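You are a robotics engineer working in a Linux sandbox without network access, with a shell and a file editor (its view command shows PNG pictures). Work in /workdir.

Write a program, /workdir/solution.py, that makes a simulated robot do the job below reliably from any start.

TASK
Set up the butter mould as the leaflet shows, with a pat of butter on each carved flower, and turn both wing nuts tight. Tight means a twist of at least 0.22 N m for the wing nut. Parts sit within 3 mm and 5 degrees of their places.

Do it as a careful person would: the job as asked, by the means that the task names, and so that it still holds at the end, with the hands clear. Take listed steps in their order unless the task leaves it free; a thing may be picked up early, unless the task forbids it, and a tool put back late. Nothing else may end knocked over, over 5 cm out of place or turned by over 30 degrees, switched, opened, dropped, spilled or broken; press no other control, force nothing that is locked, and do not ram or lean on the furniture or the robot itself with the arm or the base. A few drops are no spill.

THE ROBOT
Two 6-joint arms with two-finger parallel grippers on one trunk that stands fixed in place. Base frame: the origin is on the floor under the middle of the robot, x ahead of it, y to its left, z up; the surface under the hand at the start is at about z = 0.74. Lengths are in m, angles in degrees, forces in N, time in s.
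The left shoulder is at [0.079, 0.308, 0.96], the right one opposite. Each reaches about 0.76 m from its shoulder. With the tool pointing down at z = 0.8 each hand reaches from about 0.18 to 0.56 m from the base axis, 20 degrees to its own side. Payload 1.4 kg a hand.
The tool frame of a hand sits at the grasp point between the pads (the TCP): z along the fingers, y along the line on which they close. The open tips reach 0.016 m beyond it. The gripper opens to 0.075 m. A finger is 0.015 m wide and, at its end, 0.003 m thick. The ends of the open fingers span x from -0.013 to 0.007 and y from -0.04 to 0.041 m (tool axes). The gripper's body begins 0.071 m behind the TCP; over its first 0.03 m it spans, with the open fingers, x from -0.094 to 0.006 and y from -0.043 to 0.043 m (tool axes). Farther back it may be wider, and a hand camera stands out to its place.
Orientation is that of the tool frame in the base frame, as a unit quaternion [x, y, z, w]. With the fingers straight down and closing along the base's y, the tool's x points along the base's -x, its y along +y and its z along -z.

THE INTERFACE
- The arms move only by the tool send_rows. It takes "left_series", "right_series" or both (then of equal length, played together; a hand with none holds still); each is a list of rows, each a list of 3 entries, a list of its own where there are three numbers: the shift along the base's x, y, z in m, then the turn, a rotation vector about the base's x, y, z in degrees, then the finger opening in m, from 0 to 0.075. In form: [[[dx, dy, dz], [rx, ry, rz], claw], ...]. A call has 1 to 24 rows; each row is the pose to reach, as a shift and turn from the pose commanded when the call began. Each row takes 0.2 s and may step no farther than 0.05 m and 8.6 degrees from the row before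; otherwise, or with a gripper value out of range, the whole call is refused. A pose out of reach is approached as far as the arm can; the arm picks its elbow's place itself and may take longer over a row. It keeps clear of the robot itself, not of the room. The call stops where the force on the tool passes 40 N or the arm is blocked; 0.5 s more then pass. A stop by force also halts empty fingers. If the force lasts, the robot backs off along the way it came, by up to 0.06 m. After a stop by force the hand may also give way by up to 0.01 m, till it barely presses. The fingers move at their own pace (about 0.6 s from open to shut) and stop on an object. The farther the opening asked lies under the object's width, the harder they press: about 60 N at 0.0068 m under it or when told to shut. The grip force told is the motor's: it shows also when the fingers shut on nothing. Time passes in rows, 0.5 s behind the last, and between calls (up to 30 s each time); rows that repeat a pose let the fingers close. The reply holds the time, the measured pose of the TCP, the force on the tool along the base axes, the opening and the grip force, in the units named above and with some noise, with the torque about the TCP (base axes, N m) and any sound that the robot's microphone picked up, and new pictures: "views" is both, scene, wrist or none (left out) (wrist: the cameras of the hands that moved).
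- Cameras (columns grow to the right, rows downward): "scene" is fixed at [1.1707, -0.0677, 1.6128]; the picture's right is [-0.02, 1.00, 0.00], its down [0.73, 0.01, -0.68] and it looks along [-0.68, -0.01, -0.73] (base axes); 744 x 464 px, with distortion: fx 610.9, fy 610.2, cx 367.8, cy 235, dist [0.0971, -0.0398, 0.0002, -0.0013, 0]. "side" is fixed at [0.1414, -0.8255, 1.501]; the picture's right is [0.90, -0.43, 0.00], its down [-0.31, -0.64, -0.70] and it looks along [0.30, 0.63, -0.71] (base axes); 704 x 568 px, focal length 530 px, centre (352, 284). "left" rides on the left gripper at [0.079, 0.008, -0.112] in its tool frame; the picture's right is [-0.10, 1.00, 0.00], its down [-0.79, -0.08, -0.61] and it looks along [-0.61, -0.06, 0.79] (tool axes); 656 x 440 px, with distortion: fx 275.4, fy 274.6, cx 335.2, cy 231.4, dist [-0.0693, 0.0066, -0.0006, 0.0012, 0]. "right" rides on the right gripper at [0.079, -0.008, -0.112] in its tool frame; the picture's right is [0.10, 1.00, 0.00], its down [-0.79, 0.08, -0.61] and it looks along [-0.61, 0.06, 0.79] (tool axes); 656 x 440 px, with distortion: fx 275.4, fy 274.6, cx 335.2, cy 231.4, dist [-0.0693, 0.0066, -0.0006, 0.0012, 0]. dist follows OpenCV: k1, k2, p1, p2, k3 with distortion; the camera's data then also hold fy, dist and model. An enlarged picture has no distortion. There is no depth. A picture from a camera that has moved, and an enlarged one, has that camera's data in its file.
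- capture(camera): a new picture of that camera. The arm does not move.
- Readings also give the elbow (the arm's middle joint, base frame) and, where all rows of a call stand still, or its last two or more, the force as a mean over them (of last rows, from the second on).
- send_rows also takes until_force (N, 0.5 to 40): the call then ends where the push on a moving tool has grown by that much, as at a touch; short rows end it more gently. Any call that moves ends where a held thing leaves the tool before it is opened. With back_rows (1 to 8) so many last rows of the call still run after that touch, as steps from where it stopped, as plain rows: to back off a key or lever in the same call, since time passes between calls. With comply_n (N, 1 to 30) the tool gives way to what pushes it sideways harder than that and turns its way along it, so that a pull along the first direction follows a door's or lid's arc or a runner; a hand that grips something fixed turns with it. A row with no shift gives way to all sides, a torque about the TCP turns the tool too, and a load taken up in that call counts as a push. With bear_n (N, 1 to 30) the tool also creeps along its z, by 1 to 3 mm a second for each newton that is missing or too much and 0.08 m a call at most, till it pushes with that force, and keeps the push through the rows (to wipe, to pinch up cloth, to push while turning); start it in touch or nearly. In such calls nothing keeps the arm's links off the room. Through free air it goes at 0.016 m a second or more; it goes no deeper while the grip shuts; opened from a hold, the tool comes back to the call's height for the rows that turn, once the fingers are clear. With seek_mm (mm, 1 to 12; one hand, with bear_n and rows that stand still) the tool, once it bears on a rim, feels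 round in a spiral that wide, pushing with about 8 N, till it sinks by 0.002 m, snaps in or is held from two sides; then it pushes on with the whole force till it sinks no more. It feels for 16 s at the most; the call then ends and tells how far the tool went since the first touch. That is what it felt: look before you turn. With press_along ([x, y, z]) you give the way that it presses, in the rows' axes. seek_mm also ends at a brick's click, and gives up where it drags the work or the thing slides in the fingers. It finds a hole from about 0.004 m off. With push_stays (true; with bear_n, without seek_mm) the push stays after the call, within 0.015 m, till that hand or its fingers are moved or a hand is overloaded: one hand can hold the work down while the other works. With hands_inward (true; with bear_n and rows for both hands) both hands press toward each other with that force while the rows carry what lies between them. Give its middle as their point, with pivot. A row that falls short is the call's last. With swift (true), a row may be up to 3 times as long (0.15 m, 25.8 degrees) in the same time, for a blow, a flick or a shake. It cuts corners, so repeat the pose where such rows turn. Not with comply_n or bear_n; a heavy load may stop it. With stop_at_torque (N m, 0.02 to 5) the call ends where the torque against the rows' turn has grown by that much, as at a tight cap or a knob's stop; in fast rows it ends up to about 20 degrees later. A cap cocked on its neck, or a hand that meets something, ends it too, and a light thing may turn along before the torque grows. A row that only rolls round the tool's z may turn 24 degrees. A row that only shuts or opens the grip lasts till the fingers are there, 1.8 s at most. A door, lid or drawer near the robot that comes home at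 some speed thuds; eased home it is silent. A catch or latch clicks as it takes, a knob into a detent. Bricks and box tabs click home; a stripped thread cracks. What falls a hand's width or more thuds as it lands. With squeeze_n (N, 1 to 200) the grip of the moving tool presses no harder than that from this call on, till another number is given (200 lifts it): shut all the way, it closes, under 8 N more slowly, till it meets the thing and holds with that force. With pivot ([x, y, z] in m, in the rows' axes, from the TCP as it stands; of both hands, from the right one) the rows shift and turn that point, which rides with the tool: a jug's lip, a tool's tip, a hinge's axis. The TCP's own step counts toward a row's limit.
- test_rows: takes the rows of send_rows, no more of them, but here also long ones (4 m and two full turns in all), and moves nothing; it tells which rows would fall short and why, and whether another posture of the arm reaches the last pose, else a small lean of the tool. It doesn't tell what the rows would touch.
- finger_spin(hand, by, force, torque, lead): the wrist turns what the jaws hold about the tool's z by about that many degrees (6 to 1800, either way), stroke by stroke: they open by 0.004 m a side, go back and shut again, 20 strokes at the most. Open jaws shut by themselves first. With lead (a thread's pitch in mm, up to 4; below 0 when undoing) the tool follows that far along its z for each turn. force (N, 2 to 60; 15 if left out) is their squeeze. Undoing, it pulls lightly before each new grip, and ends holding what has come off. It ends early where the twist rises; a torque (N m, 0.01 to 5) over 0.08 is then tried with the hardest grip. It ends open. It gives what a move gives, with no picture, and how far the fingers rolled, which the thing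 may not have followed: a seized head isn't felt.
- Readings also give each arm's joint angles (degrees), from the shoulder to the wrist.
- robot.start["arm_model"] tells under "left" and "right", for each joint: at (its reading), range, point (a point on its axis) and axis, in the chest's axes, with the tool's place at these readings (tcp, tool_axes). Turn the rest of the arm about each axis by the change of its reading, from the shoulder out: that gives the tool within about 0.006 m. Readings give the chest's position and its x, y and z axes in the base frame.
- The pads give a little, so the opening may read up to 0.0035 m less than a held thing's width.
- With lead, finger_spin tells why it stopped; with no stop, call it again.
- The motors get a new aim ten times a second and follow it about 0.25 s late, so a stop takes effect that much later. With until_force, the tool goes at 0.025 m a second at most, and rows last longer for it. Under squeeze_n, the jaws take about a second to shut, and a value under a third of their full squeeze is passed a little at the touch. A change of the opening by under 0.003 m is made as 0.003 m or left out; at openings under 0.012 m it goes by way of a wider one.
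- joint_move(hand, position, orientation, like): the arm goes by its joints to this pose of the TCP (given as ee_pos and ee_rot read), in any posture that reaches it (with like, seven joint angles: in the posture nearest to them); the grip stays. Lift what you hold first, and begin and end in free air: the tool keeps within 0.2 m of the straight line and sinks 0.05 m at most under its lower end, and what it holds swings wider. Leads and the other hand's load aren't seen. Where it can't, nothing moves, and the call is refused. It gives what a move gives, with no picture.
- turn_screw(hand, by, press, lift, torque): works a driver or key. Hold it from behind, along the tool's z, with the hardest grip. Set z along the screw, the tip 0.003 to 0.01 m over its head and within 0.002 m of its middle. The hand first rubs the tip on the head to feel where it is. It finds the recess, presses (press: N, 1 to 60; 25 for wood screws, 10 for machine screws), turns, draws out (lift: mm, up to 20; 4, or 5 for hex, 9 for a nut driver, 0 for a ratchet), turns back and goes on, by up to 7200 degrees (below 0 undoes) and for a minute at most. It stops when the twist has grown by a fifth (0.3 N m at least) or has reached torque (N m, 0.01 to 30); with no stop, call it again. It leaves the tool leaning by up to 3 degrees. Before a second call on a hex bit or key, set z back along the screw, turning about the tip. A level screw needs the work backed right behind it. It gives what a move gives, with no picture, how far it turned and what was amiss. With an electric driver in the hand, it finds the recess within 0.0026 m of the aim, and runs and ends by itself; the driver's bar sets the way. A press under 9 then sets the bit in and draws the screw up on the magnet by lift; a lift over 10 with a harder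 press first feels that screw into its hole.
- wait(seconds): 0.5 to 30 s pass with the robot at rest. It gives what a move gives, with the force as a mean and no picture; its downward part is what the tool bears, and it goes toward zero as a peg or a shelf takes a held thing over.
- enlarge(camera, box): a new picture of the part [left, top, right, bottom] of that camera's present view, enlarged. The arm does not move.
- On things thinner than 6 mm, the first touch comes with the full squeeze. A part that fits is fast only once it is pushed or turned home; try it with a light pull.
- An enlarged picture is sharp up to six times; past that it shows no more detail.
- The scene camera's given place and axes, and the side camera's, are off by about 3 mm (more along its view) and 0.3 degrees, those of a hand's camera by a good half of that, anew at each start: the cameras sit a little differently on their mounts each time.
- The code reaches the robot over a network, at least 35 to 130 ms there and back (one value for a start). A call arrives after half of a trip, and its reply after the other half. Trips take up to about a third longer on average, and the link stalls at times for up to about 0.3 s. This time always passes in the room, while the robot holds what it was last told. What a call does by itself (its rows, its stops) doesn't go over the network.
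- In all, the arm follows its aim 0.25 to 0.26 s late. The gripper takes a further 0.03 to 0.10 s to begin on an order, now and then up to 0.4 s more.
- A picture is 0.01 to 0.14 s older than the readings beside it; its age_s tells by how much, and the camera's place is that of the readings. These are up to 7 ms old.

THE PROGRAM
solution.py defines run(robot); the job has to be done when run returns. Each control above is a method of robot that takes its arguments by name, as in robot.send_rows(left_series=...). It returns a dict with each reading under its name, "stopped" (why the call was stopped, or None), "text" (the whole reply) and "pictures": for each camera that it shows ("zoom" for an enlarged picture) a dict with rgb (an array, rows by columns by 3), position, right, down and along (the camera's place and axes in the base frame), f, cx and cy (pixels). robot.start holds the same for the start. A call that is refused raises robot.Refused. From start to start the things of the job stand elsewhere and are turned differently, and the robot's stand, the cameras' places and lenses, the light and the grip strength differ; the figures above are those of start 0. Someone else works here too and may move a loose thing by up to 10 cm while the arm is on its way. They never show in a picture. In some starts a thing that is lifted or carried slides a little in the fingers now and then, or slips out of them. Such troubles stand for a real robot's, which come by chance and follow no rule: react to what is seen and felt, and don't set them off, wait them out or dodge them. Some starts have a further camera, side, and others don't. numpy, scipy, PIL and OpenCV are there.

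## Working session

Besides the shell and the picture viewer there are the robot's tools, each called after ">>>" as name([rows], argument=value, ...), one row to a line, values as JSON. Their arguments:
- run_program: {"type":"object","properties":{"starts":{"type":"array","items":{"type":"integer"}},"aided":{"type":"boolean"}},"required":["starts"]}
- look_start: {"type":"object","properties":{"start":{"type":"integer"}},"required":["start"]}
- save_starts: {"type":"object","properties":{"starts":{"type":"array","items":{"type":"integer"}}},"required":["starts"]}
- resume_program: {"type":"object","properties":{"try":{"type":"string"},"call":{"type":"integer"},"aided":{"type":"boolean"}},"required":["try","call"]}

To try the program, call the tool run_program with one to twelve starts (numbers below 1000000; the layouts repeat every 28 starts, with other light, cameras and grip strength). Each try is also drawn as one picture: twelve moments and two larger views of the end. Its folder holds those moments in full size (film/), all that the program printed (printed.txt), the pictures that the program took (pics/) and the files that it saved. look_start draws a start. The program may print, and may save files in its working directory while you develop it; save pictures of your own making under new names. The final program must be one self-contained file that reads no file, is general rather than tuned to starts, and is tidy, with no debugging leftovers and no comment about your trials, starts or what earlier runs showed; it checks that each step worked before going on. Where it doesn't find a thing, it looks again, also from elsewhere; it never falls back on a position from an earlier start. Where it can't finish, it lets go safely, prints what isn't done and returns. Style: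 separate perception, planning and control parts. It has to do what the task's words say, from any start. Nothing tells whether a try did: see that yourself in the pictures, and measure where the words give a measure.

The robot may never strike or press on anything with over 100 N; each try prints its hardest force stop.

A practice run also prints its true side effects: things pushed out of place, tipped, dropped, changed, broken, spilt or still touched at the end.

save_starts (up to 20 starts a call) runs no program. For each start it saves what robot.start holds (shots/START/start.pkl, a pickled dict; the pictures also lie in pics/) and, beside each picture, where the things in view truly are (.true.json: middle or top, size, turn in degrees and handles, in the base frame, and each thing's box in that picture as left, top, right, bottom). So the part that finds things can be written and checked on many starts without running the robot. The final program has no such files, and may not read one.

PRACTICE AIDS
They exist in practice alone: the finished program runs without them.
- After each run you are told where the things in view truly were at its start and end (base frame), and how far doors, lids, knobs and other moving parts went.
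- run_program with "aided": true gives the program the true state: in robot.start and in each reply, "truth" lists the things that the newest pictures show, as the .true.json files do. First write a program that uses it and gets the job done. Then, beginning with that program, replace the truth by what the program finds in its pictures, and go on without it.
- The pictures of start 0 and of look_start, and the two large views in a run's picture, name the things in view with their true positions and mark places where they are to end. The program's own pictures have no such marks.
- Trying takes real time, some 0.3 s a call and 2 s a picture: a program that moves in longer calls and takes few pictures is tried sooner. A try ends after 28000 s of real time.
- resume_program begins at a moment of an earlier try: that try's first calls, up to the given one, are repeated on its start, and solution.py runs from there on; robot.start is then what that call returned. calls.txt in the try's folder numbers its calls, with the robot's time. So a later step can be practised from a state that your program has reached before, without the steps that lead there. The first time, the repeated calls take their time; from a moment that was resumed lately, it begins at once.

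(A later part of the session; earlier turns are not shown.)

```bash
cd /workdir; cat src/vision.py src/world.py
```

```text
from shapes import *


class View:
    """A picture with its camera. `pose` takes camera axes (right, down, along) to the base frame."""

    def __init__(self, picture):
        self.rgb = np.asarray(picture["rgb"])
        self.height, self.width = self.rgb.shape[:2]
        axes = np.column_stack([picture["right"], picture["down"], picture["along"]])
        self.pose = pose(Rotation.from_matrix(axes).as_matrix(), picture["position"])
        self.focal = np.array([picture["f"], picture.get("fy") or picture["f"]])
        self.centre = np.array([picture["cx"], picture["cy"]]) - 0.5
        dist = picture.get("dist")
        self.dist = np.zeros(5) if dist is None else np.array(dist, float)
        self.smooth = cv2.GaussianBlur(self.rgb.astype(np.float32), (0, 0), 0.7)

    def project(self, pts):
        """Pixels, depths and normalised image points of base-frame points."""
        p = (np.asarray(pts) - self.pose[:3, 3]) @ self.pose[:3, :3]
        depth = p[..., 2]
        flat = np.clip(p[..., :2] / np.maximum(depth, 0.01)[..., None], -2, 2)
        x, y = flat[..., 0], flat[..., 1]
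        k1, k2, p1, p2, k3 = self.dist
        r2 = x * x + y * y
        gain = 1 + np.minimum(r2, 3) * (k1 + np.minimum(r2, 3) * (k2 + np.minimum(r2, 3) * k3))
        bent = np.stack([x * gain + 2 * p1 * x * y + p2 * (r2 + 2 * x * x),
                         y * gain + 2 * p2 * x * y + p1 * (r2 + 2 * y * y)], -1)
        return bent * self.focal + self.centre, depth, flat

    def rays(self, pixels):
        matrix = np.array([[self.focal[0], 0, self.centre[0]], [0, self.focal[1], self.centre[1]], [0, 0, 1]])
        flat = cv2.undistortPoints(np.asarray(pixels, float).reshape(-1, 1, 2), matrix, self.dist)[:, 0]
        return np.column_stack([flat, np.ones(len(flat))]) @ self.pose[:3, :3].T

    def on_level(self, pixels, z):
        rays, eye = self.rays(pixels), self.pose[:3, 3]
        return eye + rays * ((z - eye[2]) / np.minimum(rays[:, 2], -1e-3))[:, None]

    def inside(self, pixels, margin=0):
        return ((pixels >= margin) & (pixels <= np.array([self.width, self.height]) - 1 - margin)).all(-1)

    def colours(self, pixels, image=None):
        grid = np.asarray(pixels, np.float32)
        flat = grid.reshape(-1, 2)
        count = len(flat)
        flat = np.resize(flat, (-(-max(count, 1) // 512), 512, 2)) if count else np.zeros((1, 512, 2), np.float32)
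        image = self.smooth if image is None else image
        values = cv2.remap(image, flat, None, cv2.INTER_LINEAR, borderMode=cv2.BORDER_REPLICATE)
        return values.reshape(-1, *image.shape[2:])[:count].reshape(*grid.shape[:-1], *image.shape[2:])


class Body:
    def __init__(self, shape, where):
        self.shape, self.pose = shape, where


def hand_bodies(tool, opening):
    return [Body(PALM, tool)] + [Body(f, tool @ shift(0, way * opening / 2, 0)) for f, way in zip(FINGERS, (-1, 1))]


def hidden(eye, pts, bodies, grow=0.0):
    """Which of the points have one of the bodies between them and the eye."""
    out = np.zeros(len(pts), bool)
    ways = unit(pts - eye)
    for body in bodies:
        corners = apply(body.pose, body.shape.corners)
        middle = (corners.min(0) + corners.max(0)) / 2 - eye
        radius = np.linalg.norm(corners - eye - middle, axis=1).max() + grow
        near = np.flatnonzero(~out & (middle @ middle - (ways @ middle) ** 2 < radius ** 2))
        if not len(near):
            continue
        back = inv(body.pose)
        start = apply(back, eye)
        span = apply(back, pts[near]) - start
        for planes, _ in body.shape.solids:
            gap = planes[:, :3] @ start + planes[:, 3] - grow
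            rate = span @ planes[:, :3].T
            rate[np.abs(rate) < 1e-9] = 1e-9
            t = -gap / rate
            enter = np.where(rate < 0, t, 0).max(1)
            leave = np.where(rate > 0, t, 1).min(1)
            out[near[np.maximum(enter, 0) < np.minimum(leave, 1)]] = True
    return out


def edge_points(view, body, spacing):
    """Points along the edges that face the camera, in the body's frame: point, tangent, outward way, weight, rim."""
    eye = apply(inv(body.pose), view.pose[:3, 3])
    lines = body.shape.lines
    for x, radius, low, high, weight in body.shape.rods:
        to_eye = eye[:2] - [x, 0]
        if norm(to_eye) > radius * 1.2:
            for way in (-1, 1):
                a = math.atan2(to_eye[1], to_eye[0]) + way * math.acos(radius / norm(to_eye))
                px, py = x + radius * math.cos(a), radius * math.sin(a)
                faces = [f(a + b) for b in (-0.3, 0.3) for f in (math.cos, math.sin, lambda _: 0)]
                lines = np.vstack([lines, [px, py, low, px, py, high, *faces, 0, weight]])
    a, b = lines[:, 0:3], lines[:, 3:6]
    far = np.maximum(np.linalg.norm((a + b) / 2 - eye, axis=1), 0.05)
    seen = np.linalg.norm(np.cross(b - a, unit((a + b) / 2 - eye)), axis=1) * view.focal[0] / far / spacing
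    total = np.cumsum(seen + 1e-9)
    marks = np.arange(0.5, total[-1])
    which = np.searchsorted(total, marks)
    part = (total[which] - marks) / (seen[which] + 1e-9)
    lines = lines[which]
    pts = lines[:, 0:3] + (lines[:, 3:6] - lines[:, 0:3]) * part[:, None]
    tangent, face1, face2 = unit(lines[:, 3:6] - lines[:, 0:3]), lines[:, 6:9], lines[:, 9:12]
    sight = unit(eye - pts)
    facing = np.sort(np.column_stack([(face1 * sight).sum(1), (face2 * sight).sum(1)]), axis=1)
    rim = facing[:, 0] < 0
    outward = unit(face1 + face2)
    across = unit(np.cross(tangent, sight))
    across *= np.sign((across * outward).sum(1) + 1e-9)[:, None]
    inset = (face1 + face2) / (1 + (face1 * face2).sum(1))[:, None]
    pts = pts + lines[:, 12:13] * (np.where(rim[:, None], across, outward) - inset)
    keep = (facing[:, 1] > 0.03) & (rim | (facing[:, 0] > 0.12))
    lift = inset * (lines[:, 12:13] + 0.3 * MM)
    return dict(local=pts[keep], tangent=tangent[keep], across=across[keep], lift=lift[keep], weight=lines[keep, 13],
                rim=rim[keep], line=which[keep], part=part[keep])


def visible_edges(view, body, scene, hands=(), spacing=5.0):
    """The body's edge points that this view shows, with their pixels and the pixel normals."""
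    e = edge_points(view, body, spacing)
    pts = apply(body.pose, e["local"])
    pixel, depth, _ = view.project(pts)
    keep = view.inside(pixel, 3) & (depth > 0.03)
    eye = view.pose[:3, 3]
    lifted = apply(body.pose, e["local"] + e["lift"])
    keep[keep] = ~hidden(eye, lifted[keep], [body] + [b for b in scene if b is not body])
    keep[keep] = ~hidden(eye, lifted[keep], hands, 1.5 * MM)
    e = {k: v[keep] for k, v in e.items()}
    pts, pixel = pts[keep], pixel[keep]
    along = unit(view.project(pts + e["tangent"] @ body.pose[:3, :3].T * 0.2 * MM)[0] - pixel)
    normal = along[:, ::-1] * [1, -1]
    outward = view.project(pts + e["across"] @ body.pose[:3, :3].T * 0.2 * MM)[0] - pixel
    e.update(pixel=pixel, normal=normal * np.sign((normal * outward).sum(1) + 1e-12)[:, None])
    return e


CHANNELS = np.array([[0.33, 0.34, 0.33], [1.0, 0.0, -1.0], [0.5, -1.0, 0.5]], np.float32).T


def find_edges(view, e, reach):
    """Colour steps across each edge point: their offsets along the normal (px) and their strengths."""
    steps = np.arange(-reach - 2, reach + 3, dtype=float)
    normal = e["normal"]
    grid = e["pixel"][:, None] + normal[:, None] * steps[:, None]
    side = normal[:, None, ::-1] * [1.3, -1.3]
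    profile = (view.colours(grid) + view.colours(grid + side) + view.colours(grid - side)) @ CHANNELS / 3
    change = profile[:, 2:] - profile[:, :-2]
    size = np.linalg.norm(change, axis=2)
    before, here, after = size[:, :-2], size[:, 1:-1], size[:, 2:]
    peak = (here > before) & (here >= after)
    offset = steps[2:-2] + 0.5 * (before - after) / np.minimum(before - 2 * here + after, -1e-6) * peak
    strength = here / (profile[:, 2:-2, 0] + 30)
    strength = np.clip((strength - 0.025) / (strength + 0.12), 0, 1) * peak
    return offset, strength


def pull_rows(view, pts, normal, pivot):
    """How each point's pixel moves along its normal for a shift and a turn about the pivot."""
    _, depth, flat = view.project(pts)
    g = normal * view.focal / depth[:, None]
    g = np.column_stack([g, -(g * flat).sum(1)]) @ view.pose[:3, :3].T
    return np.hstack([g, np.cross(pts - pivot, g)])


def match(offset, strength, shifted, blur):
    """Soft choice among the steps near where the model now lies: residual (px) and trust."""
    gap = offset - shifted[:, None]
    w = strength * np.exp(-0.5 * (gap / blur) ** 2)
    total = w.sum(1)
    return (w * gap).sum(1) / (total + 1e-9), total / (total + 0.08)


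class Mover:
    """A view or a body whose pose is being adjusted, by a shift and a turn about a pivot."""

    def __init__(self, thing, pivot):
        self.thing, self.first, self.pivot = thing, thing.pose.copy(), np.array(pivot)
        self.state = np.zeros(6)
        self.sign = -1 if isinstance(thing, View) else 1

    def set(self, state):
        self.state = state
        self.thing.pose = pose(exp_rot(state[3:]), self.pivot + state[:3]) @ shift(*-self.pivot) @ self.first


def spread(shifts_mm, turns_deg, rot=np.eye(3)):
    """A 6 x 6 covariance from standard deviations along the axes of rot."""
    axes = np.kron(np.eye(2), rot)
    sigma = np.concatenate([np.broadcast_to(shifts_mm, 3) * MM, np.broadcast_to(turns_deg, 3) * DEG])
    return axes @ np.diag(sigma ** 2) @ axes.T


def edge_maps(view, radius):
    """For each of 8 directions, how near each pixel is to an edge of that direction (at half size)."""
    if not hasattr(view, "maps"):
        image = view.smooth @ CHANNELS
        gx, gy = (cv2.Sobel(image, cv2.CV_32F, a, 1 - a, ksize=3) / 4 for a in (1, 0))
        xx, yy, xy = (gx * gx).sum(2), (gy * gy).sum(2), (gx * gy).sum(2)
        strength = np.sqrt(xx + yy) / (image[..., 0] + 30)
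        strength = np.clip((strength - 0.04) / (strength + 0.15), 0, 1)
        angle = np.arctan2(2 * xy, xx - yy)
        pool = np.ones((2, 2), np.uint8)
        view.maps = {0: [cv2.dilate(strength * np.clip(2 * np.cos(angle - k * np.float32(np.pi / 4)) - 1, 0, 1),
                                    pool, anchor=(0, 0))[::2, ::2] for k in range(8)]}
    if radius not in view.maps:
        disc = cv2.getStructuringElement(cv2.MORPH_ELLIPSE, (2 * (radius // 3) + 1,) * 2)
        planes = [cv2.GaussianBlur(cv2.dilate(m, disc), (0, 0), radius / 4) for m in view.maps[0]]
        view.maps[radius] = np.stack([m - 0.6 * cv2.blur(m, (4 * radius + 9,) * 2) for m in planes])
    return view.maps[radius]


def search(views, bodies, mover, cov, scene=(), hands=(), tries=1500):
    """Coarse pose by sampling the prior and narrowing down on the samples that lay edges on edges."""
    sets = []
    for view in views:
        found = [(b, visible_edges(view, b, scene, hands, 5.0)) for b in bodies]
        pts = np.vstack([apply(b.pose, e["local"]) for b, e in found])
        pick = np.linspace(0, len(pts) - 1, min(len(pts), 260)).astype(int)
        pixel, normal, weight = (np.concatenate([e[k] for _, e in found])[pick] for k in ("pixel", "normal", "weight"))
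        rows = [pull_rows(view, pts[pick], np.tile(a, (len(pick), 1)), mover.pivot) * mover.sign for a in np.eye(2)]
        bins = np.round(np.arctan2(normal[:, 1], normal[:, 0]) * 8 / np.pi).astype(int) % 8
        sets.append((view, pixel, rows, bins, weight))
    count = sum(s[4].sum() for s in sets)
    if count < 6:
        return
    rng = np.random.default_rng(0)
    root = np.linalg.cholesky(cov + np.eye(6) * 1e-12)
    reach = max(np.sqrt(np.median(((r @ root) ** 2).sum(1))) for s in sets for r in s[2] if len(r))
    draws, width = rng.normal(size=(tries, 6)) * 1.2, 0.45
    draws[0] = 0
    while True:
        radius = next((r for r in (2, 4, 8) if r >= reach * width * 0.9), 14)
        steps, score = draws @ root.T, -0.004 * (draws ** 2).sum(1)
        for view, pixel, rows, bins, weight in sets:
            maps = edge_maps(view, radius)
            u, v = (np.clip((pixel[:, k] + steps @ rows[k].T + 0.5) / 2, 0, maps.shape[2 - k] - 1).astype(int)
                    for k in (0, 1))
            score += maps[bins, v, u] @ weight / count
        best = draws[np.argsort(-score)[:30]]
        if reach * width < 1.0:
            break
        draws = np.vstack([best, np.repeat(best, 20, 0) + rng.normal(size=(600, 6)) * width])
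        width *= 0.62
    mover.set(mover.state + root @ best[0])


def fit(views, bodies, movers, cov, scene=(), hands=(), blurs=(3.0, 1.6, 1.0), spacing=5.0):
    """Adjusts the movers till the bodies' edges lie on the pictures' edges. Returns the covariance that is left."""
    slot = {id(m.thing): (m, np.arange(6 * i, 6 * i + 6)) for i, m in enumerate(movers)}
    info = prior = np.linalg.inv(cov + np.eye(len(cov)) * 1e-12)
    for blur in blurs:
        sets = []
        for view in views:
            for body in bodies:
                e = visible_edges(view, body, scene, hands, spacing)
                if len(e["pixel"]):
                    sets.append((view, body, e, *find_edges(view, e, int(3 * blur) + 1)))
        for _ in range(4):
            info, pull = prior.copy(), -prior @ np.concatenate([m.state for m in movers])
            for view, body, e, offset, strength in sets:
                pts = apply(body.pose, e["local"])
                shifted = ((view.project(pts)[0] - e["pixel"]) * e["normal"]).sum(1)
                residual, trust = match(offset, strength, shifted, blur)
                used = [slot[key] for key in (id(view), id(body)) if key in slot]
                rows = np.hstack([m.sign * pull_rows(view, pts, e["normal"], m.pivot + m.state[:3]) for m, _ in used])
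                at = np.concatenate([columns for _, columns in used])
                w = trust * e["weight"] / (blur * 1.2) ** 2
                info[np.ix_(at, at)] += rows.T @ (rows * w[:, None])
                pull[at] += rows.T @ (w * residual)
            step = np.linalg.solve(info, pull)
            for m, columns in slot.values():
                m.set(m.state + step[columns])
    return np.linalg.inv(info)


def support(view, body, scene=(), hands=()):
    """The share of the body's visible outline that lies on an edge in the picture, and how many points that is of."""
    e = visible_edges(view, body, scene, hands, 3.0)
    weight = e["weight"] * np.where(e["rim"], 1, 0.3)
    if weight.sum() < 1:
        return 0.0, 0.0
    offset, strength = find_edges(view, e, 3)
    hit = np.minimum((strength * np.exp(-0.5 * (offset / 1.0) ** 2)).max(1) / 0.3, 1)
    return float(hit @ weight / weight.sum()), float(weight.sum())
from scipy.linalg import block_diag
from vision import *
from kin import *

TABLE = 0.74


def nudged(m, twist):
    """The pose m shifted and turned in its own axes."""
    return m @ pose(exp_rot(twist[3:]), twist[:3])


def carried(rot, lever):
    """Takes a shift and turn given in the axes rot to base axes, about a point that lies `lever` further on."""
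< truncated lines 304-341 >
...""

    OFFSET, JOINTS, TOOL, SLACK, MOUNT = slice(0, 6), slice(0, 22), slice(22, 28), slice(28, 34), slice(34, 40)
    USUAL = np.array([0, 35, 70, 60, 0, 0]) * DEG
    PLAY = np.array([0.2, 0.12, 0.15, 0.25, 0.35, 0.35]) * DEG

    def __init__(self, name, start):
        self.name = name
        model = start["arm_model"][name]
        self.kin = Kinematics(model, np.array(start["chest position"]))
        self.error, self.load, self.load_width = np.zeros(40), None, 0.0
        self.take_reading(start)
        view = View(start["pictures"][name])
        view.pose = inv(self.kin.frames(self.kin.from_reading(model["at"]))[2]) @ view.pose
        self.given_mount, mount_cov = locate_by_fingers(view, self.width)
        sigmas = np.array([1, 2.5, 2.5, 3, 3, 3] + [0.1, 0.15, 0.5, 1] + [1.2] * 6 + [0.7] * 6) * DEG
        self.prior = block_diag(np.diag(sigmas ** 2), spread(1.5, 0.3), self.slack_cov(), mount_cov)

    def take_reading(self, reply):
        self.reading = pose(Rotation.from_quat(reply[self.name + "_ee_rot"]).as_matrix(), reply[self.name + "_ee_pos"])
        self.joints = self.kin.from_reading(reply[self.name + "_joint angles"])
        self.width = reply[self.name + "_width"]
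        self.force = np.array(reply[self.name + "_force"])
        self.torque = np.array(reply[self.name + "_ft_torque"])

    def has_lost_load(self):
        return self.load is not None and self.width < self.load_width - 4 * MM

    def weight_torques(self, q):
        points, axes, tool = self.kin.frames(q)
        masses = [(1.3, (points[1] + points[2]) / 2), (1.0, (points[2] + points[3]) / 2), (0.85, points[4]),
                  (0.65, apply(tool, [-0.04, 0, -0.1]))]
        moments = [sum(m * (c - points[j]) for m, c in masses[j - 1:]) for j in range(1, 5)]
        return (np.cross(moments, -9.81 * UP) * axes[1:5]).sum(1)

    def joint_terms(self, q):
        """What a joint's error is made of: an offset, sag under weight, and a trend over its range."""
        sag = np.eye(6)[:, 1:5] * self.weight_torques(q)
        return np.hstack([np.eye(6), sag, np.diag(q - self.USUAL), np.diag((q - self.USUAL) ** 2 / 2)])

    def joint_error(self, q):
        return self.joint_terms(q) @ self.error[self.JOINTS]

    def true_tool(self, q):
        return nudged(self.kin.frames(q + self.joint_error(q))[2], self.error[self.TOOL] + self.error[self.SLACK])

    def joints_for(self, tool):
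        """The joint readings at which the tool truly has this pose."""
        true = self.kin.solve(tool @ inv(nudged(np.eye(4), self.error[self.TOOL] + self.error[self.SLACK])))[0]
        return true - self.joint_error(true - self.joint_error(true - self.error[self.OFFSET]))

    @property
    def tool(self):
        return self.true_tool(self.joints) @ inv(self.kin.frames(self.joints)[2]) @ self.reading

    @property
    def mount(self):
        return nudged(self.given_mount, self.error[self.MOUNT])

    @property
    def pose(self):
        """The pose of the hand's camera."""
        return self.tool @ self.mount

    def slack_cov(self):
        rows = np.kron(np.eye(2), self.reading[:3, :3].T) @ self.kin.jacobian(self.joints) * self.PLAY
        return rows @ rows.T + spread(0.6, 0.1)

    def tool_rows(self, point):
        """How the tool shifts at this point and turns, for each term of the error."""
        tool, rows = self.tool, np.zeros((6, len(self.error)))
        lever = point - tool[:3, 3]
        jacobian = carried(np.eye(3), lever) @ self.kin.jacobian(self.joints + self.joint_error(self.joints))
        rows[:, self.JOINTS] = jacobian @ self.joint_terms(self.joints)
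        rows[:, self.TOOL] = rows[:, self.SLACK] = carried(tool[:3, :3], lever)
        return rows

    def correct(self, step):
        self.error = self.error + step

    def bodies(self):
        return hand_bodies(self.tool, self.width)


class Thing(Body):
    """A part on the table, in the mould (`base` is set) or in a hand (`holder` is set, `grip` is its pose there)."""

    def __init__(self, shape, where):
        super().__init__(shape, where)
        self.kind = shape.name
        self.holder = self.grip = self.base = None
        self.seen, self.failed_grasps, self.strikes = (0.0, 0.0), [], 0

    def fits(self, least=0.62):
        """Whether the last picture agreed with the pose, or showed too little of the thing to tell."""
        return self.seen[0] > least or self.seen[1] < 10

    @property
    def centre(self):
        return apply(self.pose, UP * self.shape.size[2] / 2)

    def correct(self, step):
        if self.holder:
            self.grip = moved(self.grip, step[:3], step[3:])
        else:
            self.pose = moved(self.pose, step[:3], step[3:])


class World:
    """A Kalman filter over the cameras' and the arms' errors and the poses of the things."""

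    def __init__(self, start):
        self.hands = {name: Hand(name, start) for name in ("left", "right")}
        self.cameras = {name: FixedCamera(name, p) for name, p in start["pictures"].items() if name not in self.hands}
        self.things, self.slots, self.cov = [], {}, np.zeros((0, 0))
        for item in (*self.hands.values(), *self.cameras.values()):
            self.reset(item, item.prior)

    def reset(self, item, cov):
        """Forgets what the filter knew of the item and gives it this covariance."""
        if item not in self.slots:
            self.slots[item] = np.arange(len(self.cov), len(self.cov) + len(cov))
            self.cov = block_diag(self.cov, cov)
        at = self.slots[item]
        self.cov[at], self.cov[:, at] = 0, 0
        self.cov[np.ix_(at, at)] = cov

    def add(self, thing, cov):
        self.things.append(thing)
        self.reset(thing, cov)
        return thing

    def of_kind(self, kind):
        return [t for t in self.things if t.kind == kind]

    def state(self):
        return self.cov.copy(), [(item, {k: v.copy() for k, v in vars(item).items() if k in ("pose", "grip", "error")
                                         and v is not None}) for item in self.slots]

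    def restore(self, state):
        self.cov = state[0].copy()
        for item, values in state[1]:
            vars(item).update({k: v.copy() for k, v in values.items()})

    def loosen(self, thing, cov):
        """The thing may have been pushed, and with it all that is built on it. A held one may have slid."""
        rows = np.zeros((len(self.cov), 6))
        for t in self.things:
            if t is thing or t.base is thing:
                rows[self.slots[t]] = carried(np.eye(3), t.pose[:3, 3] - thing.pose[:3, 3])
        self.cov += rows @ cov @ rows.T

    def jolt(self, thing):
        """A held thing has touched something: it may have shifted between the pads, and the arm has given way."""
        self.loosen(thing, spread((0.4, 0.02, 0.4), (0.05, 3 if thing.kind == "butter pat" else 0.5, 0.05)))
        self.slacken(thing.holder, 1)

    def slacken(self, hand, times):
        slack = self.slots[hand][Hand.SLACK]
        self.cov[np.ix_(slack, slack)] += hand.slack_cov() * times

    def take_reading(self, reply):
        for hand in self.hands.values():
            before = hand.joints
            hand.take_reading(reply)
            travel = np.abs(hand.joints - before).max() / DEG
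            keep, at = math.exp(-travel / 25), self.slots[hand][Hand.SLACK]
            hand.error[Hand.SLACK] *= keep
            self.cov[at] *= keep
            self.cov[:, at] *= keep
            self.cov[np.ix_(at, at)] += hand.slack_cov() * (1 - keep ** 2 + min(travel, 1) * 0.4 + 0.01)
        self.follow_hands()

    def follow_hands(self):
        for t in self.things:
            if t.holder:
                t.pose = t.holder.tool @ t.grip

    def rows(self, item, pivot):
        """How the item (for a hand: its camera) shifts and turns about the pivot, for each term of the state."""
        rows = np.zeros((6, len(self.cov)))
        at, lever = self.slots[item], pivot - item.pose[:3, 3]
        if isinstance(item, Hand):
            rows[:, at] = item.tool_rows(pivot)
            rows[:, at[Hand.MOUNT]] = carried(item.pose[:3, :3], lever)
        elif isinstance(item, FixedCamera):
            rows[:, at] = carried(item.pose[:3, :3], lever)
        elif item.holder:
            rows[:, self.slots[item.holder]] = item.holder.tool_rows(pivot)
            rows[:, at] = carried(item.holder.tool[:3, :3], lever)
        else:
            rows[:, at] = carried(np.eye(3), lever)
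        return rows

    def doubt(self, item, other):
        """Covariance of the item's pose relative to the other's, about the item's origin."""
        rows = self.rows(item, item.pose[:3, 3]) - self.rows(other, item.pose[:3, 3])
        return rows @ self.cov @ rows.T

    def take(self, thing, hand, grip, cov):
        thing.holder, thing.grip, thing.base = hand, grip, None
        hand.load, hand.load_width = thing, hand.width
        self.reset(thing, cov)
        self.follow_hands()

    def put(self, thing, where, cov, beside=None):
        """The thing stands free at this pose, known as well as cov says, relative to `beside` if that is given."""
        if thing.holder:
            thing.holder.load = None
        thing.holder = thing.grip = None
        thing.pose, thing.shape = where, SHAPES[thing.kind]
        self.reset(thing, cov)
        if beside:
            rows, at = self.rows(beside, where[:3, 3]), self.slots[thing]
            shared = rows @ self.cov
            self.cov[at] += shared
            self.cov[:, at] += shared.T
            self.cov[np.ix_(at, at)] += shared @ rows.T

    def correct(self, step):
        for item, at in self.slots.items():
            item.correct(step[at])
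        self.follow_hands()

    def sight(self, view, camera, thing, pixel):
        """Takes in that the thing's middle shows at this pixel, if that is credible. Returns whether it was."""
        view.pose, at = camera.pose, thing.centre
        rows = pull_rows(view, np.array([at, at]), np.eye(2), at) @ (self.rows(thing, at) - self.rows(camera, at))
        miss, scatter = pixel - view.project(at)[0], rows @ self.cov @ rows.T + np.eye(2) * 2.5 ** 2
        credible = miss @ np.linalg.solve(scatter, miss) < 14
        if credible:
            gain = np.linalg.solve(scatter, rows @ self.cov).T
            self.cov = self.cov - gain @ scatter @ gain.T
            self.correct(gain @ miss)
        return credible

    def observe(self, view, camera, things=None, rough=True):
        """Fits the things to a picture of this camera and updates the filter. Each thing's `seen` tells how it fits."""
        view.pose = camera.pose
        scene = self.things
        hands = {hand: hand.bodies() for hand in self.hands.values()}
        covers = sum(hands.values(), [])
        shown = []
        for t in scene if things is None else things:
            t.seen = (0.0, 0.0)
            if len(visible_edges(view, t, scene, covers)["pixel"]) >= 10:
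                shown.append(t)
        if not shown:
            return
        pivot = camera.tool[:3, 3] if isinstance(camera, Hand) else view.pose[:3, 3]
        movers = [Mover(view, pivot)] + [Mover(t, t.pose[:3, 3]) for t in shown]
        rows = np.vstack([self.rows(item, m.pivot) for item, m in zip([camera] + shown, movers)])
        prior = rows @ self.cov @ rows.T + np.kron(np.eye(len(movers)), spread(0.03, 0.01))
        if rough:
            self.find_roughly(view, camera, movers, prior, [Mover(b, pivot) for b in hands.get(camera, [])], covers)
        left = fit([view], shown, movers, prior, scene, covers)
        for t in shown:
            t.seen = support(view, t, scene, covers)
        good = [t for t in shown if t.seen[0] > 0.55]
        if len(good) < len(shown):
            left = fit([view], good, movers, prior, scene, covers, blurs=(1.3, 1.0))
        found = np.concatenate([m.state for m in movers])
        fitted = view.pose
        for m in movers[1:]:
            m.set(np.zeros(6))
        gain = np.linalg.solve(prior, rows @ self.cov).T
        step = gain @ found
        self.cov = self.cov - gain @ (prior - left) @ gain.T
        self.cov = (self.cov + self.cov.T) / 2
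        self.correct(step)
        if isinstance(camera, Hand):
            rest = inv(camera.tool) @ fitted @ inv(camera.mount)
            camera.error[Hand.SLACK] += np.concatenate([rest[:3, 3], log_rot(rest[:3, :3])])
            self.follow_hands()

    def find_roughly(self, view, camera, movers, prior, riders, covers):
        """Brings the camera, then each thing, within the fit's reach, where the filter is less sure than that."""
        def blur(i, cov):
            pts = apply(movers[i].thing.pose, movers[i].thing.shape.corners[::3])
            pts = pts[view.project(pts)[1] > 0.03]
            rows = np.vstack([pull_rows(view, pts, np.tile(a, (len(pts), 1)), movers[i].pivot) for a in np.eye(2)])
            return math.sqrt(np.median(((rows @ cov) * rows).sum(1))) if len(pts) else 0.0

        def settle(i):
            """Takes mover i as known: the others follow as far as they are bound to it."""
            nonlocal prior
            at = np.arange(6 * i, 6 * i + 6)
            gain = np.linalg.solve(prior[np.ix_(at, at)] + np.eye(6) * 1e-10, prior[at]).T
            step = (gain @ (movers[i].state - expected[i])).reshape(-1, 6)
            prior = prior - gain @ prior[at]
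            for j in waiting:
                expected[j] += step[j]
                movers[j].set(expected[j].copy())

        def own(i):
            return prior[6 * i:6 * i + 6, 6 * i:6 * i + 6]

        expected = np.zeros((len(movers), 6))
        waiting = sorted(range(1, len(movers)), key=lambda i: -norm(movers[i].thing.shape.size))
        given = prior - prior[:, :6] @ np.linalg.solve(prior[:6, :6], prior[:6])
        steady = [i for i in waiting if movers[i].thing.holder is not camera
                  and np.trace(given[6 * i:6 * i + 3, 6 * i:6 * i + 3]) < (6 * MM) ** 2]
        if steady:
            i = max(steady, key=lambda i: norm(movers[i].thing.shape.size) / norm(movers[i].pivot - view.pose[:3, 3]))
            cov = self.doubt(movers[i].thing, camera)
            if blur(i, cov) > 2.0:
                about = carried(np.eye(3), movers[0].pivot - movers[i].pivot)
                search([view], [movers[j].thing for j in steady], movers[0], 1.5 * about @ cov @ about.T, self.things, covers)
                for m in riders:
                    m.set(movers[0].state)
            held = [j for j in waiting if j not in steady]
            waiting, rest = held, waiting
            settle(0)
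            waiting = rest
        while waiting:
            i = waiting.pop(0)
            thing = movers[i].thing
            cov = own(i) if steady else self.doubt(thing, camera)
            if blur(i, cov) > 2.5:
                search([view], [thing], movers[i], cov, self.things, covers, tries=1000)
                settle(i)
```

```bash
cd /workdir; sed -n 10,55p src/world.py; cat src/finding.py
```

```text
    return m @ pose(exp_rot(twist[3:]), twist[:3])


def carried(rot, lever):
    """Takes a shift and turn given in the axes rot to base axes, about a point that lies `lever` further on."""
    return np.block([[rot, np.cross(rot.T, lever).T], [np.zeros((3, 3)), rot]])


def locate_by_fingers(view, opening):
    """The pose of a hand's camera in the tool frame, from the outline of the fingers, and its covariance."""
    fingers = hand_bodies(np.eye(4), opening)[1:]
    mover = Mover(view, view.pose[:3, 3])
    prior = spread(1.6, 0.15)
    search([view], fingers, mover, prior, tries=600)
    left = fit([view], fingers, [mover], prior, blurs=(2.0, 1.2, 0.8), spacing=2.0)
    axes = np.kron(np.eye(2), view.pose[:3, :3])
    return view.pose, axes.T @ left @ axes + spread(0.2, 0.02)


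class FixedCamera:
    """The scene or side camera, with the correction to its given pose."""

    def __init__(self, name, picture):
        self.name, self.view = name, View(picture)
        self.pose = self.view.pose
        self.prior = spread((3, 3, 6), 0.35)

    def box_round(self, points, least=130):
        """The part of the picture to enlarge for these points, or None if they are out of view."""
        self.view.pose = self.pose
        pixels, size = self.view.project(points)[0], np.array([self.view.width, self.view.height])
        if not self.view.inside(pixels).any():
            return None
        half = size / size[0] * min(max(((np.ptp(pixels, axis=0) + 16) / size * size[0]).max(), least), size[0]) / 2
        middle = np.clip((pixels.min(0) + pixels.max(0)) / 2, half, size - half)
        return [int(v) for v in (*(middle - half), *(middle + half))]

    def correct(self, step):
        self.pose = nudged(self.pose, step)


class Hand:
    """Where a hand truly is: its readings, and what the pictures have shown to be wrong with them."""

    OFFSET, JOINTS, TOOL, SLACK, MOUNT = slice(0, 6), slice(0, 22), slice(22, 28), slice(28, 34), slice(34, 40)
    USUAL = np.array([0, 35, 70, 60, 0, 0]) * DEG
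from world import *

LYING = pose(rot_x(math.pi / 2), UP * 9 * MM)

# Ranges of warmth, hue and brightness, all as logarithms and relative to the mat.
TONES = {"mat": ((-0.2, 0.05), (-0.1, 0.1), (-0.45, 0.25)),
         "slate": ((-0.35, 0.04), (-0.15, 0.05), (-1.3, -0.35)),
         "green": ((-0.4, 0.2), (0.35, 9), (-2.5, -0.2)),
         "brown": ((0.15, 0.62), (-0.2, -0.02), (-2, -0.1)),
         "orange": ((0.5, 1.1), (-0.12, 0.01), (-1.5, 0.2)),
         "tan": ((0.42, 0.9), (0.025, 0.12), (-1.5, 0.5)),
         "cream": ((0.22, 0.65), (0.04, 0.2), (-0.7, 0.9)),
         "yellow": ((0.28, 0.95), (0.2, 0.45), (-1, 0.9)),
         "brass": ((0.3, 1.4), (0.13, 0.35), (-1.6, 0.7)),
         "glint": ((0.14, 0.6), (-0.05, 0.3), (0.2, 2)),
         "paper": ((0.13, 0.75), (-0.15, 0.12), (-1.2, 1.2))}
TONE_SOFTNESS = (0.07, 0.05, 0.2)
WORK_AREA = np.array([(0.12, -0.66), (0.95, 0.76)])


class Floor:
    """The table seen from above, in cells: where a part may be put down, and how high unknown things stand."""

    CELL, CORNER, SIZE = 2 * MM, np.array([-0.1, -0.9]), (550, 900)

    def __init__(self):
        self.usable = np.zeros(self.SIZE, bool)
        self.heights = np.full(self.SIZE, TABLE, np.float32)

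    @classmethod
    def cells(cls, pts):
        at = np.rint((np.asarray(pts)[..., :2] - cls.CORNER) / cls.CELL).astype(int)
        return np.clip(at[..., 0], 0, cls.SIZE[0] - 1), np.clip(at[..., 1], 0, cls.SIZE[1] - 1)

    @classmethod
    def paint(cls, image, pts, value):
        cv2.fillConvexPoly(image, cv2.convexHull(np.column_stack(cls.cells(pts)[::-1]).astype(np.int32)), float(value))


def disc(radius):
    return cv2.getStructuringElement(cv2.MORPH_ELLIPSE, (2 * round(radius) + 1,) * 2)


def table_grid(low, high, cell):
    return np.mgrid[low[0]:high[0]:cell, low[1]:high[1]:cell].transpose(1, 2, 0)


class Picture:
    """A view read for its colours. `covers` are the parts of the robot that may be in it."""

    def __init__(self, view, covers):
        self.view, self.covers, self.tones = view, covers, {}
        logs = np.log(view.smooth + 8) @ np.float32([[1, -0.5, 1 / 3], [0, 1, 1 / 3], [-1, -0.5, 1 / 3]])
        samples = logs[1::3, 1::3]
        self.table = view.on_level(np.mgrid[1:view.height:3, 1:view.width:3][::-1].transpose(1, 2, 0), TABLE)
        self.covered = hidden(view.pose[:3, 3], self.table, covers, 2 * MM).reshape(samples.shape[:2])
        useful = (np.abs(self.table[:, :2] - [0.5, 0]) < [0.3, 0.6]).all(1) & ~self.covered.ravel()
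        samples = samples.reshape(-1, 3)[useful if useful.sum() > 200 else slice(None)]
        rank = samples @ [1, 0, -0.2] + np.abs(samples[:, 1] - np.median(samples[:, 1]))
        self.features = logs - np.median(samples[rank <= np.percentile(rank, 25)], axis=0)
        self.features[..., 1] /= np.maximum(self.features[..., 0], 0.3)
        self.features[..., 0] += self.features[..., 2] / 4

    def likeness(self, names):
        """For each pixel, from 0 to 1, how well it matches one of these tones."""
        for name in set(names) - set(self.tones):
            low, high = np.float32(TONES[name]).T
            beyond = np.maximum(low - self.features, self.features - high) / np.float32(TONE_SOFTNESS)
            self.tones[name] = np.clip(1 - beyond.max(2), 0, 1)
        return np.max([self.tones[name] for name in names], axis=0)

    def open_pixels(self, bodies):
        """1 where neither the robot nor one of these bodies stands before the table."""
        covered = hidden(self.view.pose[:3, 3], self.table, bodies, 2 * MM).reshape(self.covered.shape) | self.covered
        return cv2.resize(1 - covered.astype(np.float32), (self.view.width, self.view.height))

    def lay_out(self, image, grid, height):
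        """The image's values over each cell of the grid at this height; 0 out of view."""
        pixel, depth, flat = self.view.project(np.dstack([grid, np.full(grid.shape[:2], TABLE + height)]))
        pixel[(depth < 0.02) | (np.abs(flat) > 1.7).any(-1)] = -9
        return cv2.remap(image, pixel.astype(np.float32), None, cv2.INTER_LINEAR)


class Sighting:
    """A pose of a thing, how well a picture agrees with it (0 to 1), and the share of its outline that is in view."""

    def __init__(self, looks, where, quality, share):
        self.looks, self.pose, self.quality, self.share = looks, where, quality, share
        self.centre = apply(where, UP * looks.shape.size[2] / 2)
        self.weight = (quality - 0.35) * share


class Looks:
    """How a thing that rests in a certain way is recognised: by its tones at some heights (mm) and by its edges."""

    def __init__(self, shape, layers, turns, rest=np.eye(4), period=math.pi, cell=3):
        self.shape, self.cell, self.yaws = shape, cell * MM, np.arange(turns) * period / turns
        self.layers = [(height * MM, tones.split()) for height, tones in layers]
        self.tones = sorted({tone for _, tones in self.layers for tone in tones})
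        self.rest = shift(*-apply(rest, UP * shape.size[2] / 2)[:2], 0) @ rest

    def place(self, xy, yaw):
        return pose(rot_z(yaw), (*xy, TABLE)) @ self.rest

    @functools.cache
    def stencils(self, yaw):
        """The thing's cross-sections at the layers' heights, and a ring round them, as weights about its middle."""
        where = self.place((0, 0), yaw)
        half = (np.ceil(np.abs(apply(where, self.shape.corners)[:, :2]).max(0) / self.cell) + 5) * self.cell
        grid, cuts = table_grid(-half, half + self.cell / 2, self.cell), []
        for height, _ in self.layers:
            pts = apply(inv(where), np.dstack([grid, np.full(grid.shape[:2], TABLE + height)]))
            cuts.append(np.float32(np.any([(pts @ planes[:, :3].T + planes[:, 3] < self.cell / 4).all(2)
                                           for planes, _ in self.shape.solids], axis=0)))
        ring = cv2.dilate(np.max(cuts, axis=0), disc(4)) - cv2.dilate(np.max(cuts, axis=0), disc(1))
        return [cut / cut.sum() / len(cuts) for cut in cuts] + [-ring / ring.sum()]

    def find(self, picture, known, area=WORK_AREA, count=3):
        """Sightings at the places where the thing's tones fill its shape and stop round it."""
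        grid, free = table_grid(*area, self.cell), picture.open_pixels(known)
        laid = [picture.lay_out((picture.likeness(tones) - 0.5) * free, grid, height) for height, tones in self.layers]
        laid.append(np.min(laid, axis=0))
        scores = [sum(cv2.filter2D(layer, -1, stencil, borderType=0) for layer, stencil in zip(laid, self.stencils(yaw)))
                  for yaw in self.yaws]
        best, turn, found = np.max(scores, axis=0), np.argmax(scores, axis=0), []
        while len(found) < count and best.max() > 0.42:
            at = np.unravel_index(np.argmax(best), best.shape)
            found.append(self.refine(picture, self.place(grid[at], self.yaws[turn[at]]), known))
            best[np.linalg.norm(grid - grid[at], axis=2) < 0.02 + self.shape.size[:2].min() / 3] = 0
        return sorted(found, key=lambda s: -s.weight)

    def refine(self, picture, where, known):
        """The sighting near this pose whose edges fit best."""
        view, body = picture.view, Body(self.shape, where)
        mover, size = Mover(body, apply(where, UP * self.shape.size[2] / 2)), norm(self.shape.size[:2]) / MM
        cov = spread((2.5 + size / 50, 2.5 + size / 50, 0.3), (0.2, 0.2, min(700 / size, 8)))
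        if len(visible_edges(view, body, known, picture.covers, 3.0)["pixel"]) < 10:
            return Sighting(self, where, 0.0, 0.0)
        search([view], [body], mover, cov, known, picture.covers, tries=400)
        fit([view], [body], [mover], cov * 3, known, picture.covers, blurs=(1.6, 1.0), spacing=3.0)
        return self.judge(picture, body, known)

    def judge(self, picture, body, known):
        """Whether there are edges on its outline, its tones within and the mat without."""
        view, eye = picture.view, picture.view.pose[:3, 3]
        e, whole = visible_edges(view, body, known, picture.covers, 3.0), edge_points(view, body, 3.0)
        pixel, normal = e["pixel"][e["rim"]], e["normal"][e["rim"]]
        if len(pixel) < 6:
            return Sighting(self, body.pose, 0.0, 0.0)
        alone = whole["rim"] & ~hidden(eye, apply(body.pose, whole["local"] + whole["lift"]), [body])
        outside = pixel + normal * 3.5
        bare = ~hidden(eye, view.on_level(outside, TABLE), [body, *known, *picture.covers])
        inner = view.colours(pixel - normal * 2.5, picture.likeness(self.tones)).mean()
        outer = (view.colours(outside, picture.likeness(["mat", "slate"]))[bare].sum() + 2) / (bare.sum() + 2)
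        on_edges = support(view, body, known, picture.covers)[0]
        return Sighting(self, body.pose, on_edges * min(inner / 0.9, 1) * (0.3 + 0.7 * outer), len(pixel) / alone.sum())


WANTED = [(Looks(SHAPES["base"], [(3, "brown"), (22, "brown")], 24, cell=4), 1),
          (Looks(FULL_RACK, [(4, "green tan"), (25, "tan"), (48, "tan")], 60, period=2 * math.pi, cell=4), 1),
          (Looks(SHAPES["leaflet"], [(1, "paper"), (70, "paper"), (150, "paper")], 48, period=2 * math.pi, cell=8), 1),
          (Looks(SHAPES["press bar"], [(2, "brown"), (12, "brown")], 45, cell=4), 1),
          (Looks(SHAPES["butter pat"], [(10, "yellow"), (34, "yellow")], 12, shift(0, 0, 8 * MM)), 2),
          (Looks(SHAPES["pressing block"], [(1, "orange"), (9, "orange")], 12), 2),
          (Looks(SHAPES["carved plate"], [(1, "cream tan"), (11, "cream tan")], 12), 2),
          (Looks(SHAPES["wing nut"], [(7.5, "brass glint"), (10.5, "brass glint")], 18, LYING, 2 * math.pi, 2.5), 2)]


class Finder:
    """Fills the world with the things that the pictures show."""

    def __init__(self, world):
        self.world, self.pictures, self.sightings, self.found = world, [], [], {}

    def read(self, view):
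        beam = Body(BEAM, shift(0.025, 0, 0.85))
        return Picture(view, [beam] + [b for hand in self.world.hands.values() for b in hand.bodies()])

    def missing(self):
        return [looks for looks, count in WANTED if len(self.world.of_kind(looks.shape.name)) < count]

    def is_new(self, sighting):
        """Whether the place of the sighting is not taken by a known thing."""
        def inside(point, body):
            return (np.abs(apply(inv(body.pose), point) - UP * body.shape.size[2] / 2) < body.shape.size / 2 + 8 * MM).all()

        body = Body(sighting.looks.shape, sighting.pose)
        return not any(inside(sighting.centre, t) or inside(t.centre, body) for t in self.world.things)

    def adopt(self, sighting, shift_mm):
        thing = Thing(sighting.looks.shape, sighting.pose)
        loose = thing.kind in ("base", "butter pat")
        self.found[thing] = sighting.looks
        return self.world.add(thing, spread((shift_mm, shift_mm, 1.5 if loose else 0.2), (0.3, 0.6 if loose else 0.3, 5)))

    def recognise(self, view, camera):
        """Finds known things in a view whose camera may be well off, and corrects the camera by them."""
        view.pose = camera.pose
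        picture, pairs, found = self.read(view), [], []
        for looks in {looks for t, looks in self.found.items() if view.inside(view.project(t.centre)[0], -20)}:
            for s in looks.find(picture, []):
                twin = min(self.world.of_kind(looks.shape.name), key=lambda t: norm(t.centre - s.centre))
                if s.quality > 0.55 and s.share > 0.8:
                    pairs.append((norm(twin.centre - s.centre) - 0.1 * s.quality, twin, view.project(s.centre)[0]))
        for _, twin, pixel in sorted(pairs, key=lambda row: row[0]):
            if twin not in found and self.world.sight(view, camera, twin, pixel):
                found.append(twin)
        return found

    def take_in(self, view, camera):
        """Fits what is known to the view and adds what it shows beyond doubt."""
        known = self.recognise(view, camera)
        self.world.observe(view, camera, known if len(known) < 3 else None)
        picture = self.read(view)
        for looks in self.missing():
            for sighting in looks.find(picture, self.world.things):
                if sighting.quality > 0.72 and sighting.share > 0.8 and looks in self.missing() and self.is_new(sighting):
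                    self.world.observe(view, camera, [self.adopt(sighting, 25)], rough=False)
                elif sighting.quality > 0.35:
                    self.sightings.append(sighting)
        self.pictures.append(picture)

    def evidence(self, looks, where, known):
        """The weight of all pictures for a thing at this pose, and the pose that fits them together."""
        sightings = [looks.refine(picture, where, known) for picture in self.pictures]
        agreeing = [p for p, s in zip(self.pictures, sightings) if s.weight > 0.05]
        body = Body(looks.shape, max(sightings, key=lambda s: s.weight).pose)
        fit([p.view for p in agreeing], [body], [Mover(body, body.pose[:3, 3])], spread((5, 5, 0.3), (0.2, 0.2, 5)), known)
        return sum(max(s.weight, s.weight / 3) for s in sightings), body.pose

    def settle(self):
        """Drops the things that the pictures taken together do not bear out, and adds those that they do."""
        for thing, looks in list(self.found.items()):
            if self.evidence(looks, thing.pose, [t for t in self.world.things if t is not thing])[0] < 0.3:
                self.world.things.remove(thing)
                del self.found[thing]
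        for looks in self.missing():
            weighed = []
            for s in sorted((s for s in self.sightings if s.looks is looks and self.is_new(s)), key=lambda s: -s.weight)[:8]:
                weighed.append((*self.evidence(looks, s.pose, self.world.things), s))
            for weight, where, s in sorted(weighed, key=lambda row: -row[0]):
                if weight > 0.3 and looks in self.missing() and self.is_new(s):
                    self.adopt(Sighting(looks, where, s.quality, s.share), 4)

    def add_holders(self):
        """Tells the boards from their stand, and puts the slate under the butter."""
        world = self.world
        for full in world.of_kind(FULL_RACK.name):
            world.things.remove(full)
            for kind, place in [("board stand", np.eye(4))] + RACK_SLOTS:
                thing = world.add(Thing(SHAPES[kind], full.pose @ place), np.zeros((6, 6)))
                world.put(thing, thing.pose, spread((1.5, 0.5, 0.2), (0.5, 0.2, 0.5), thing.pose[:3, :3]), full)
        a, b = (t.pose[:3, 3] for t in world.of_kind("butter pat"))
        if norm(a - b) < 0.1:
            where = pose(rot_z(math.atan2(*(a - b)[1::-1])), (*(a + b)[:2] / 2, TABLE))
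            world.add(Thing(SHAPES["slate"], where), spread((3, 3, 0.2), (0.2, 0.2, 2)))

    def floor(self):
        """Maps the bare mat, and carves out of the rest how high it may stand."""
        floor, things = Floor(), self.world.things
        grid = table_grid(Floor.CORNER, Floor.CORNER + (np.array(Floor.SIZE) - 0.5) * Floor.CELL, Floor.CELL)
        mats = [cv2.erode(p.likeness(["mat"]) * p.open_pixels([]), None) for p in self.pictures]
        bare = np.max([p.lay_out(mat, grid, 0) for p, mat in zip(self.pictures, mats)], axis=0) > 0.6
        other = sum(p.lay_out((1 - p.likeness(["mat", "slate"])) * p.open_pixels(things), grid, 0) for p in self.pictures)
        known = np.zeros(Floor.SIZE, np.uint8)
        for t in things:
            Floor.paint(known, apply(t.pose, t.shape.corners), 1)
        known = cv2.dilate(known, disc(5))
        count, labels = cv2.connectedComponents(cv2.morphologyEx(np.uint8(bare), cv2.MORPH_OPEN, disc(3)))
        mat = np.uint8(np.isin(labels, labels[(cv2.dilate(known, disc(3)) > 0) & (labels > 0)]))
        table = np.zeros(Floor.SIZE, np.uint8)
        Floor.paint(table, grid[mat > 0], 1)
        standing = cv2.morphologyEx(np.uint8(~bare & (other > 1.5)) & table & (1 - known), cv2.MORPH_OPEN, disc(4)) > 0
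        floor.usable = (cv2.morphologyEx(mat | known, cv2.MORPH_CLOSE, disc(8)) & table > 0) & ~standing
        for height in np.arange(0.01, 0.3, 0.015):
            floor.heights[standing] = TABLE + height
            cells = grid[standing]
            cells = np.resize(cells, (len(cells) // 500 + 1, 500, 2))
            clear = np.max([p.lay_out(mat, cells, height) for p, mat in zip(self.pictures, mats)], axis=0) > 0.6
            standing[standing] = ~clear.ravel()[:standing.sum()]
        Floor.paint(floor.heights, apply(shift(0.025, 0, 0), BEAM.corners), 0.91)
        return floor
```

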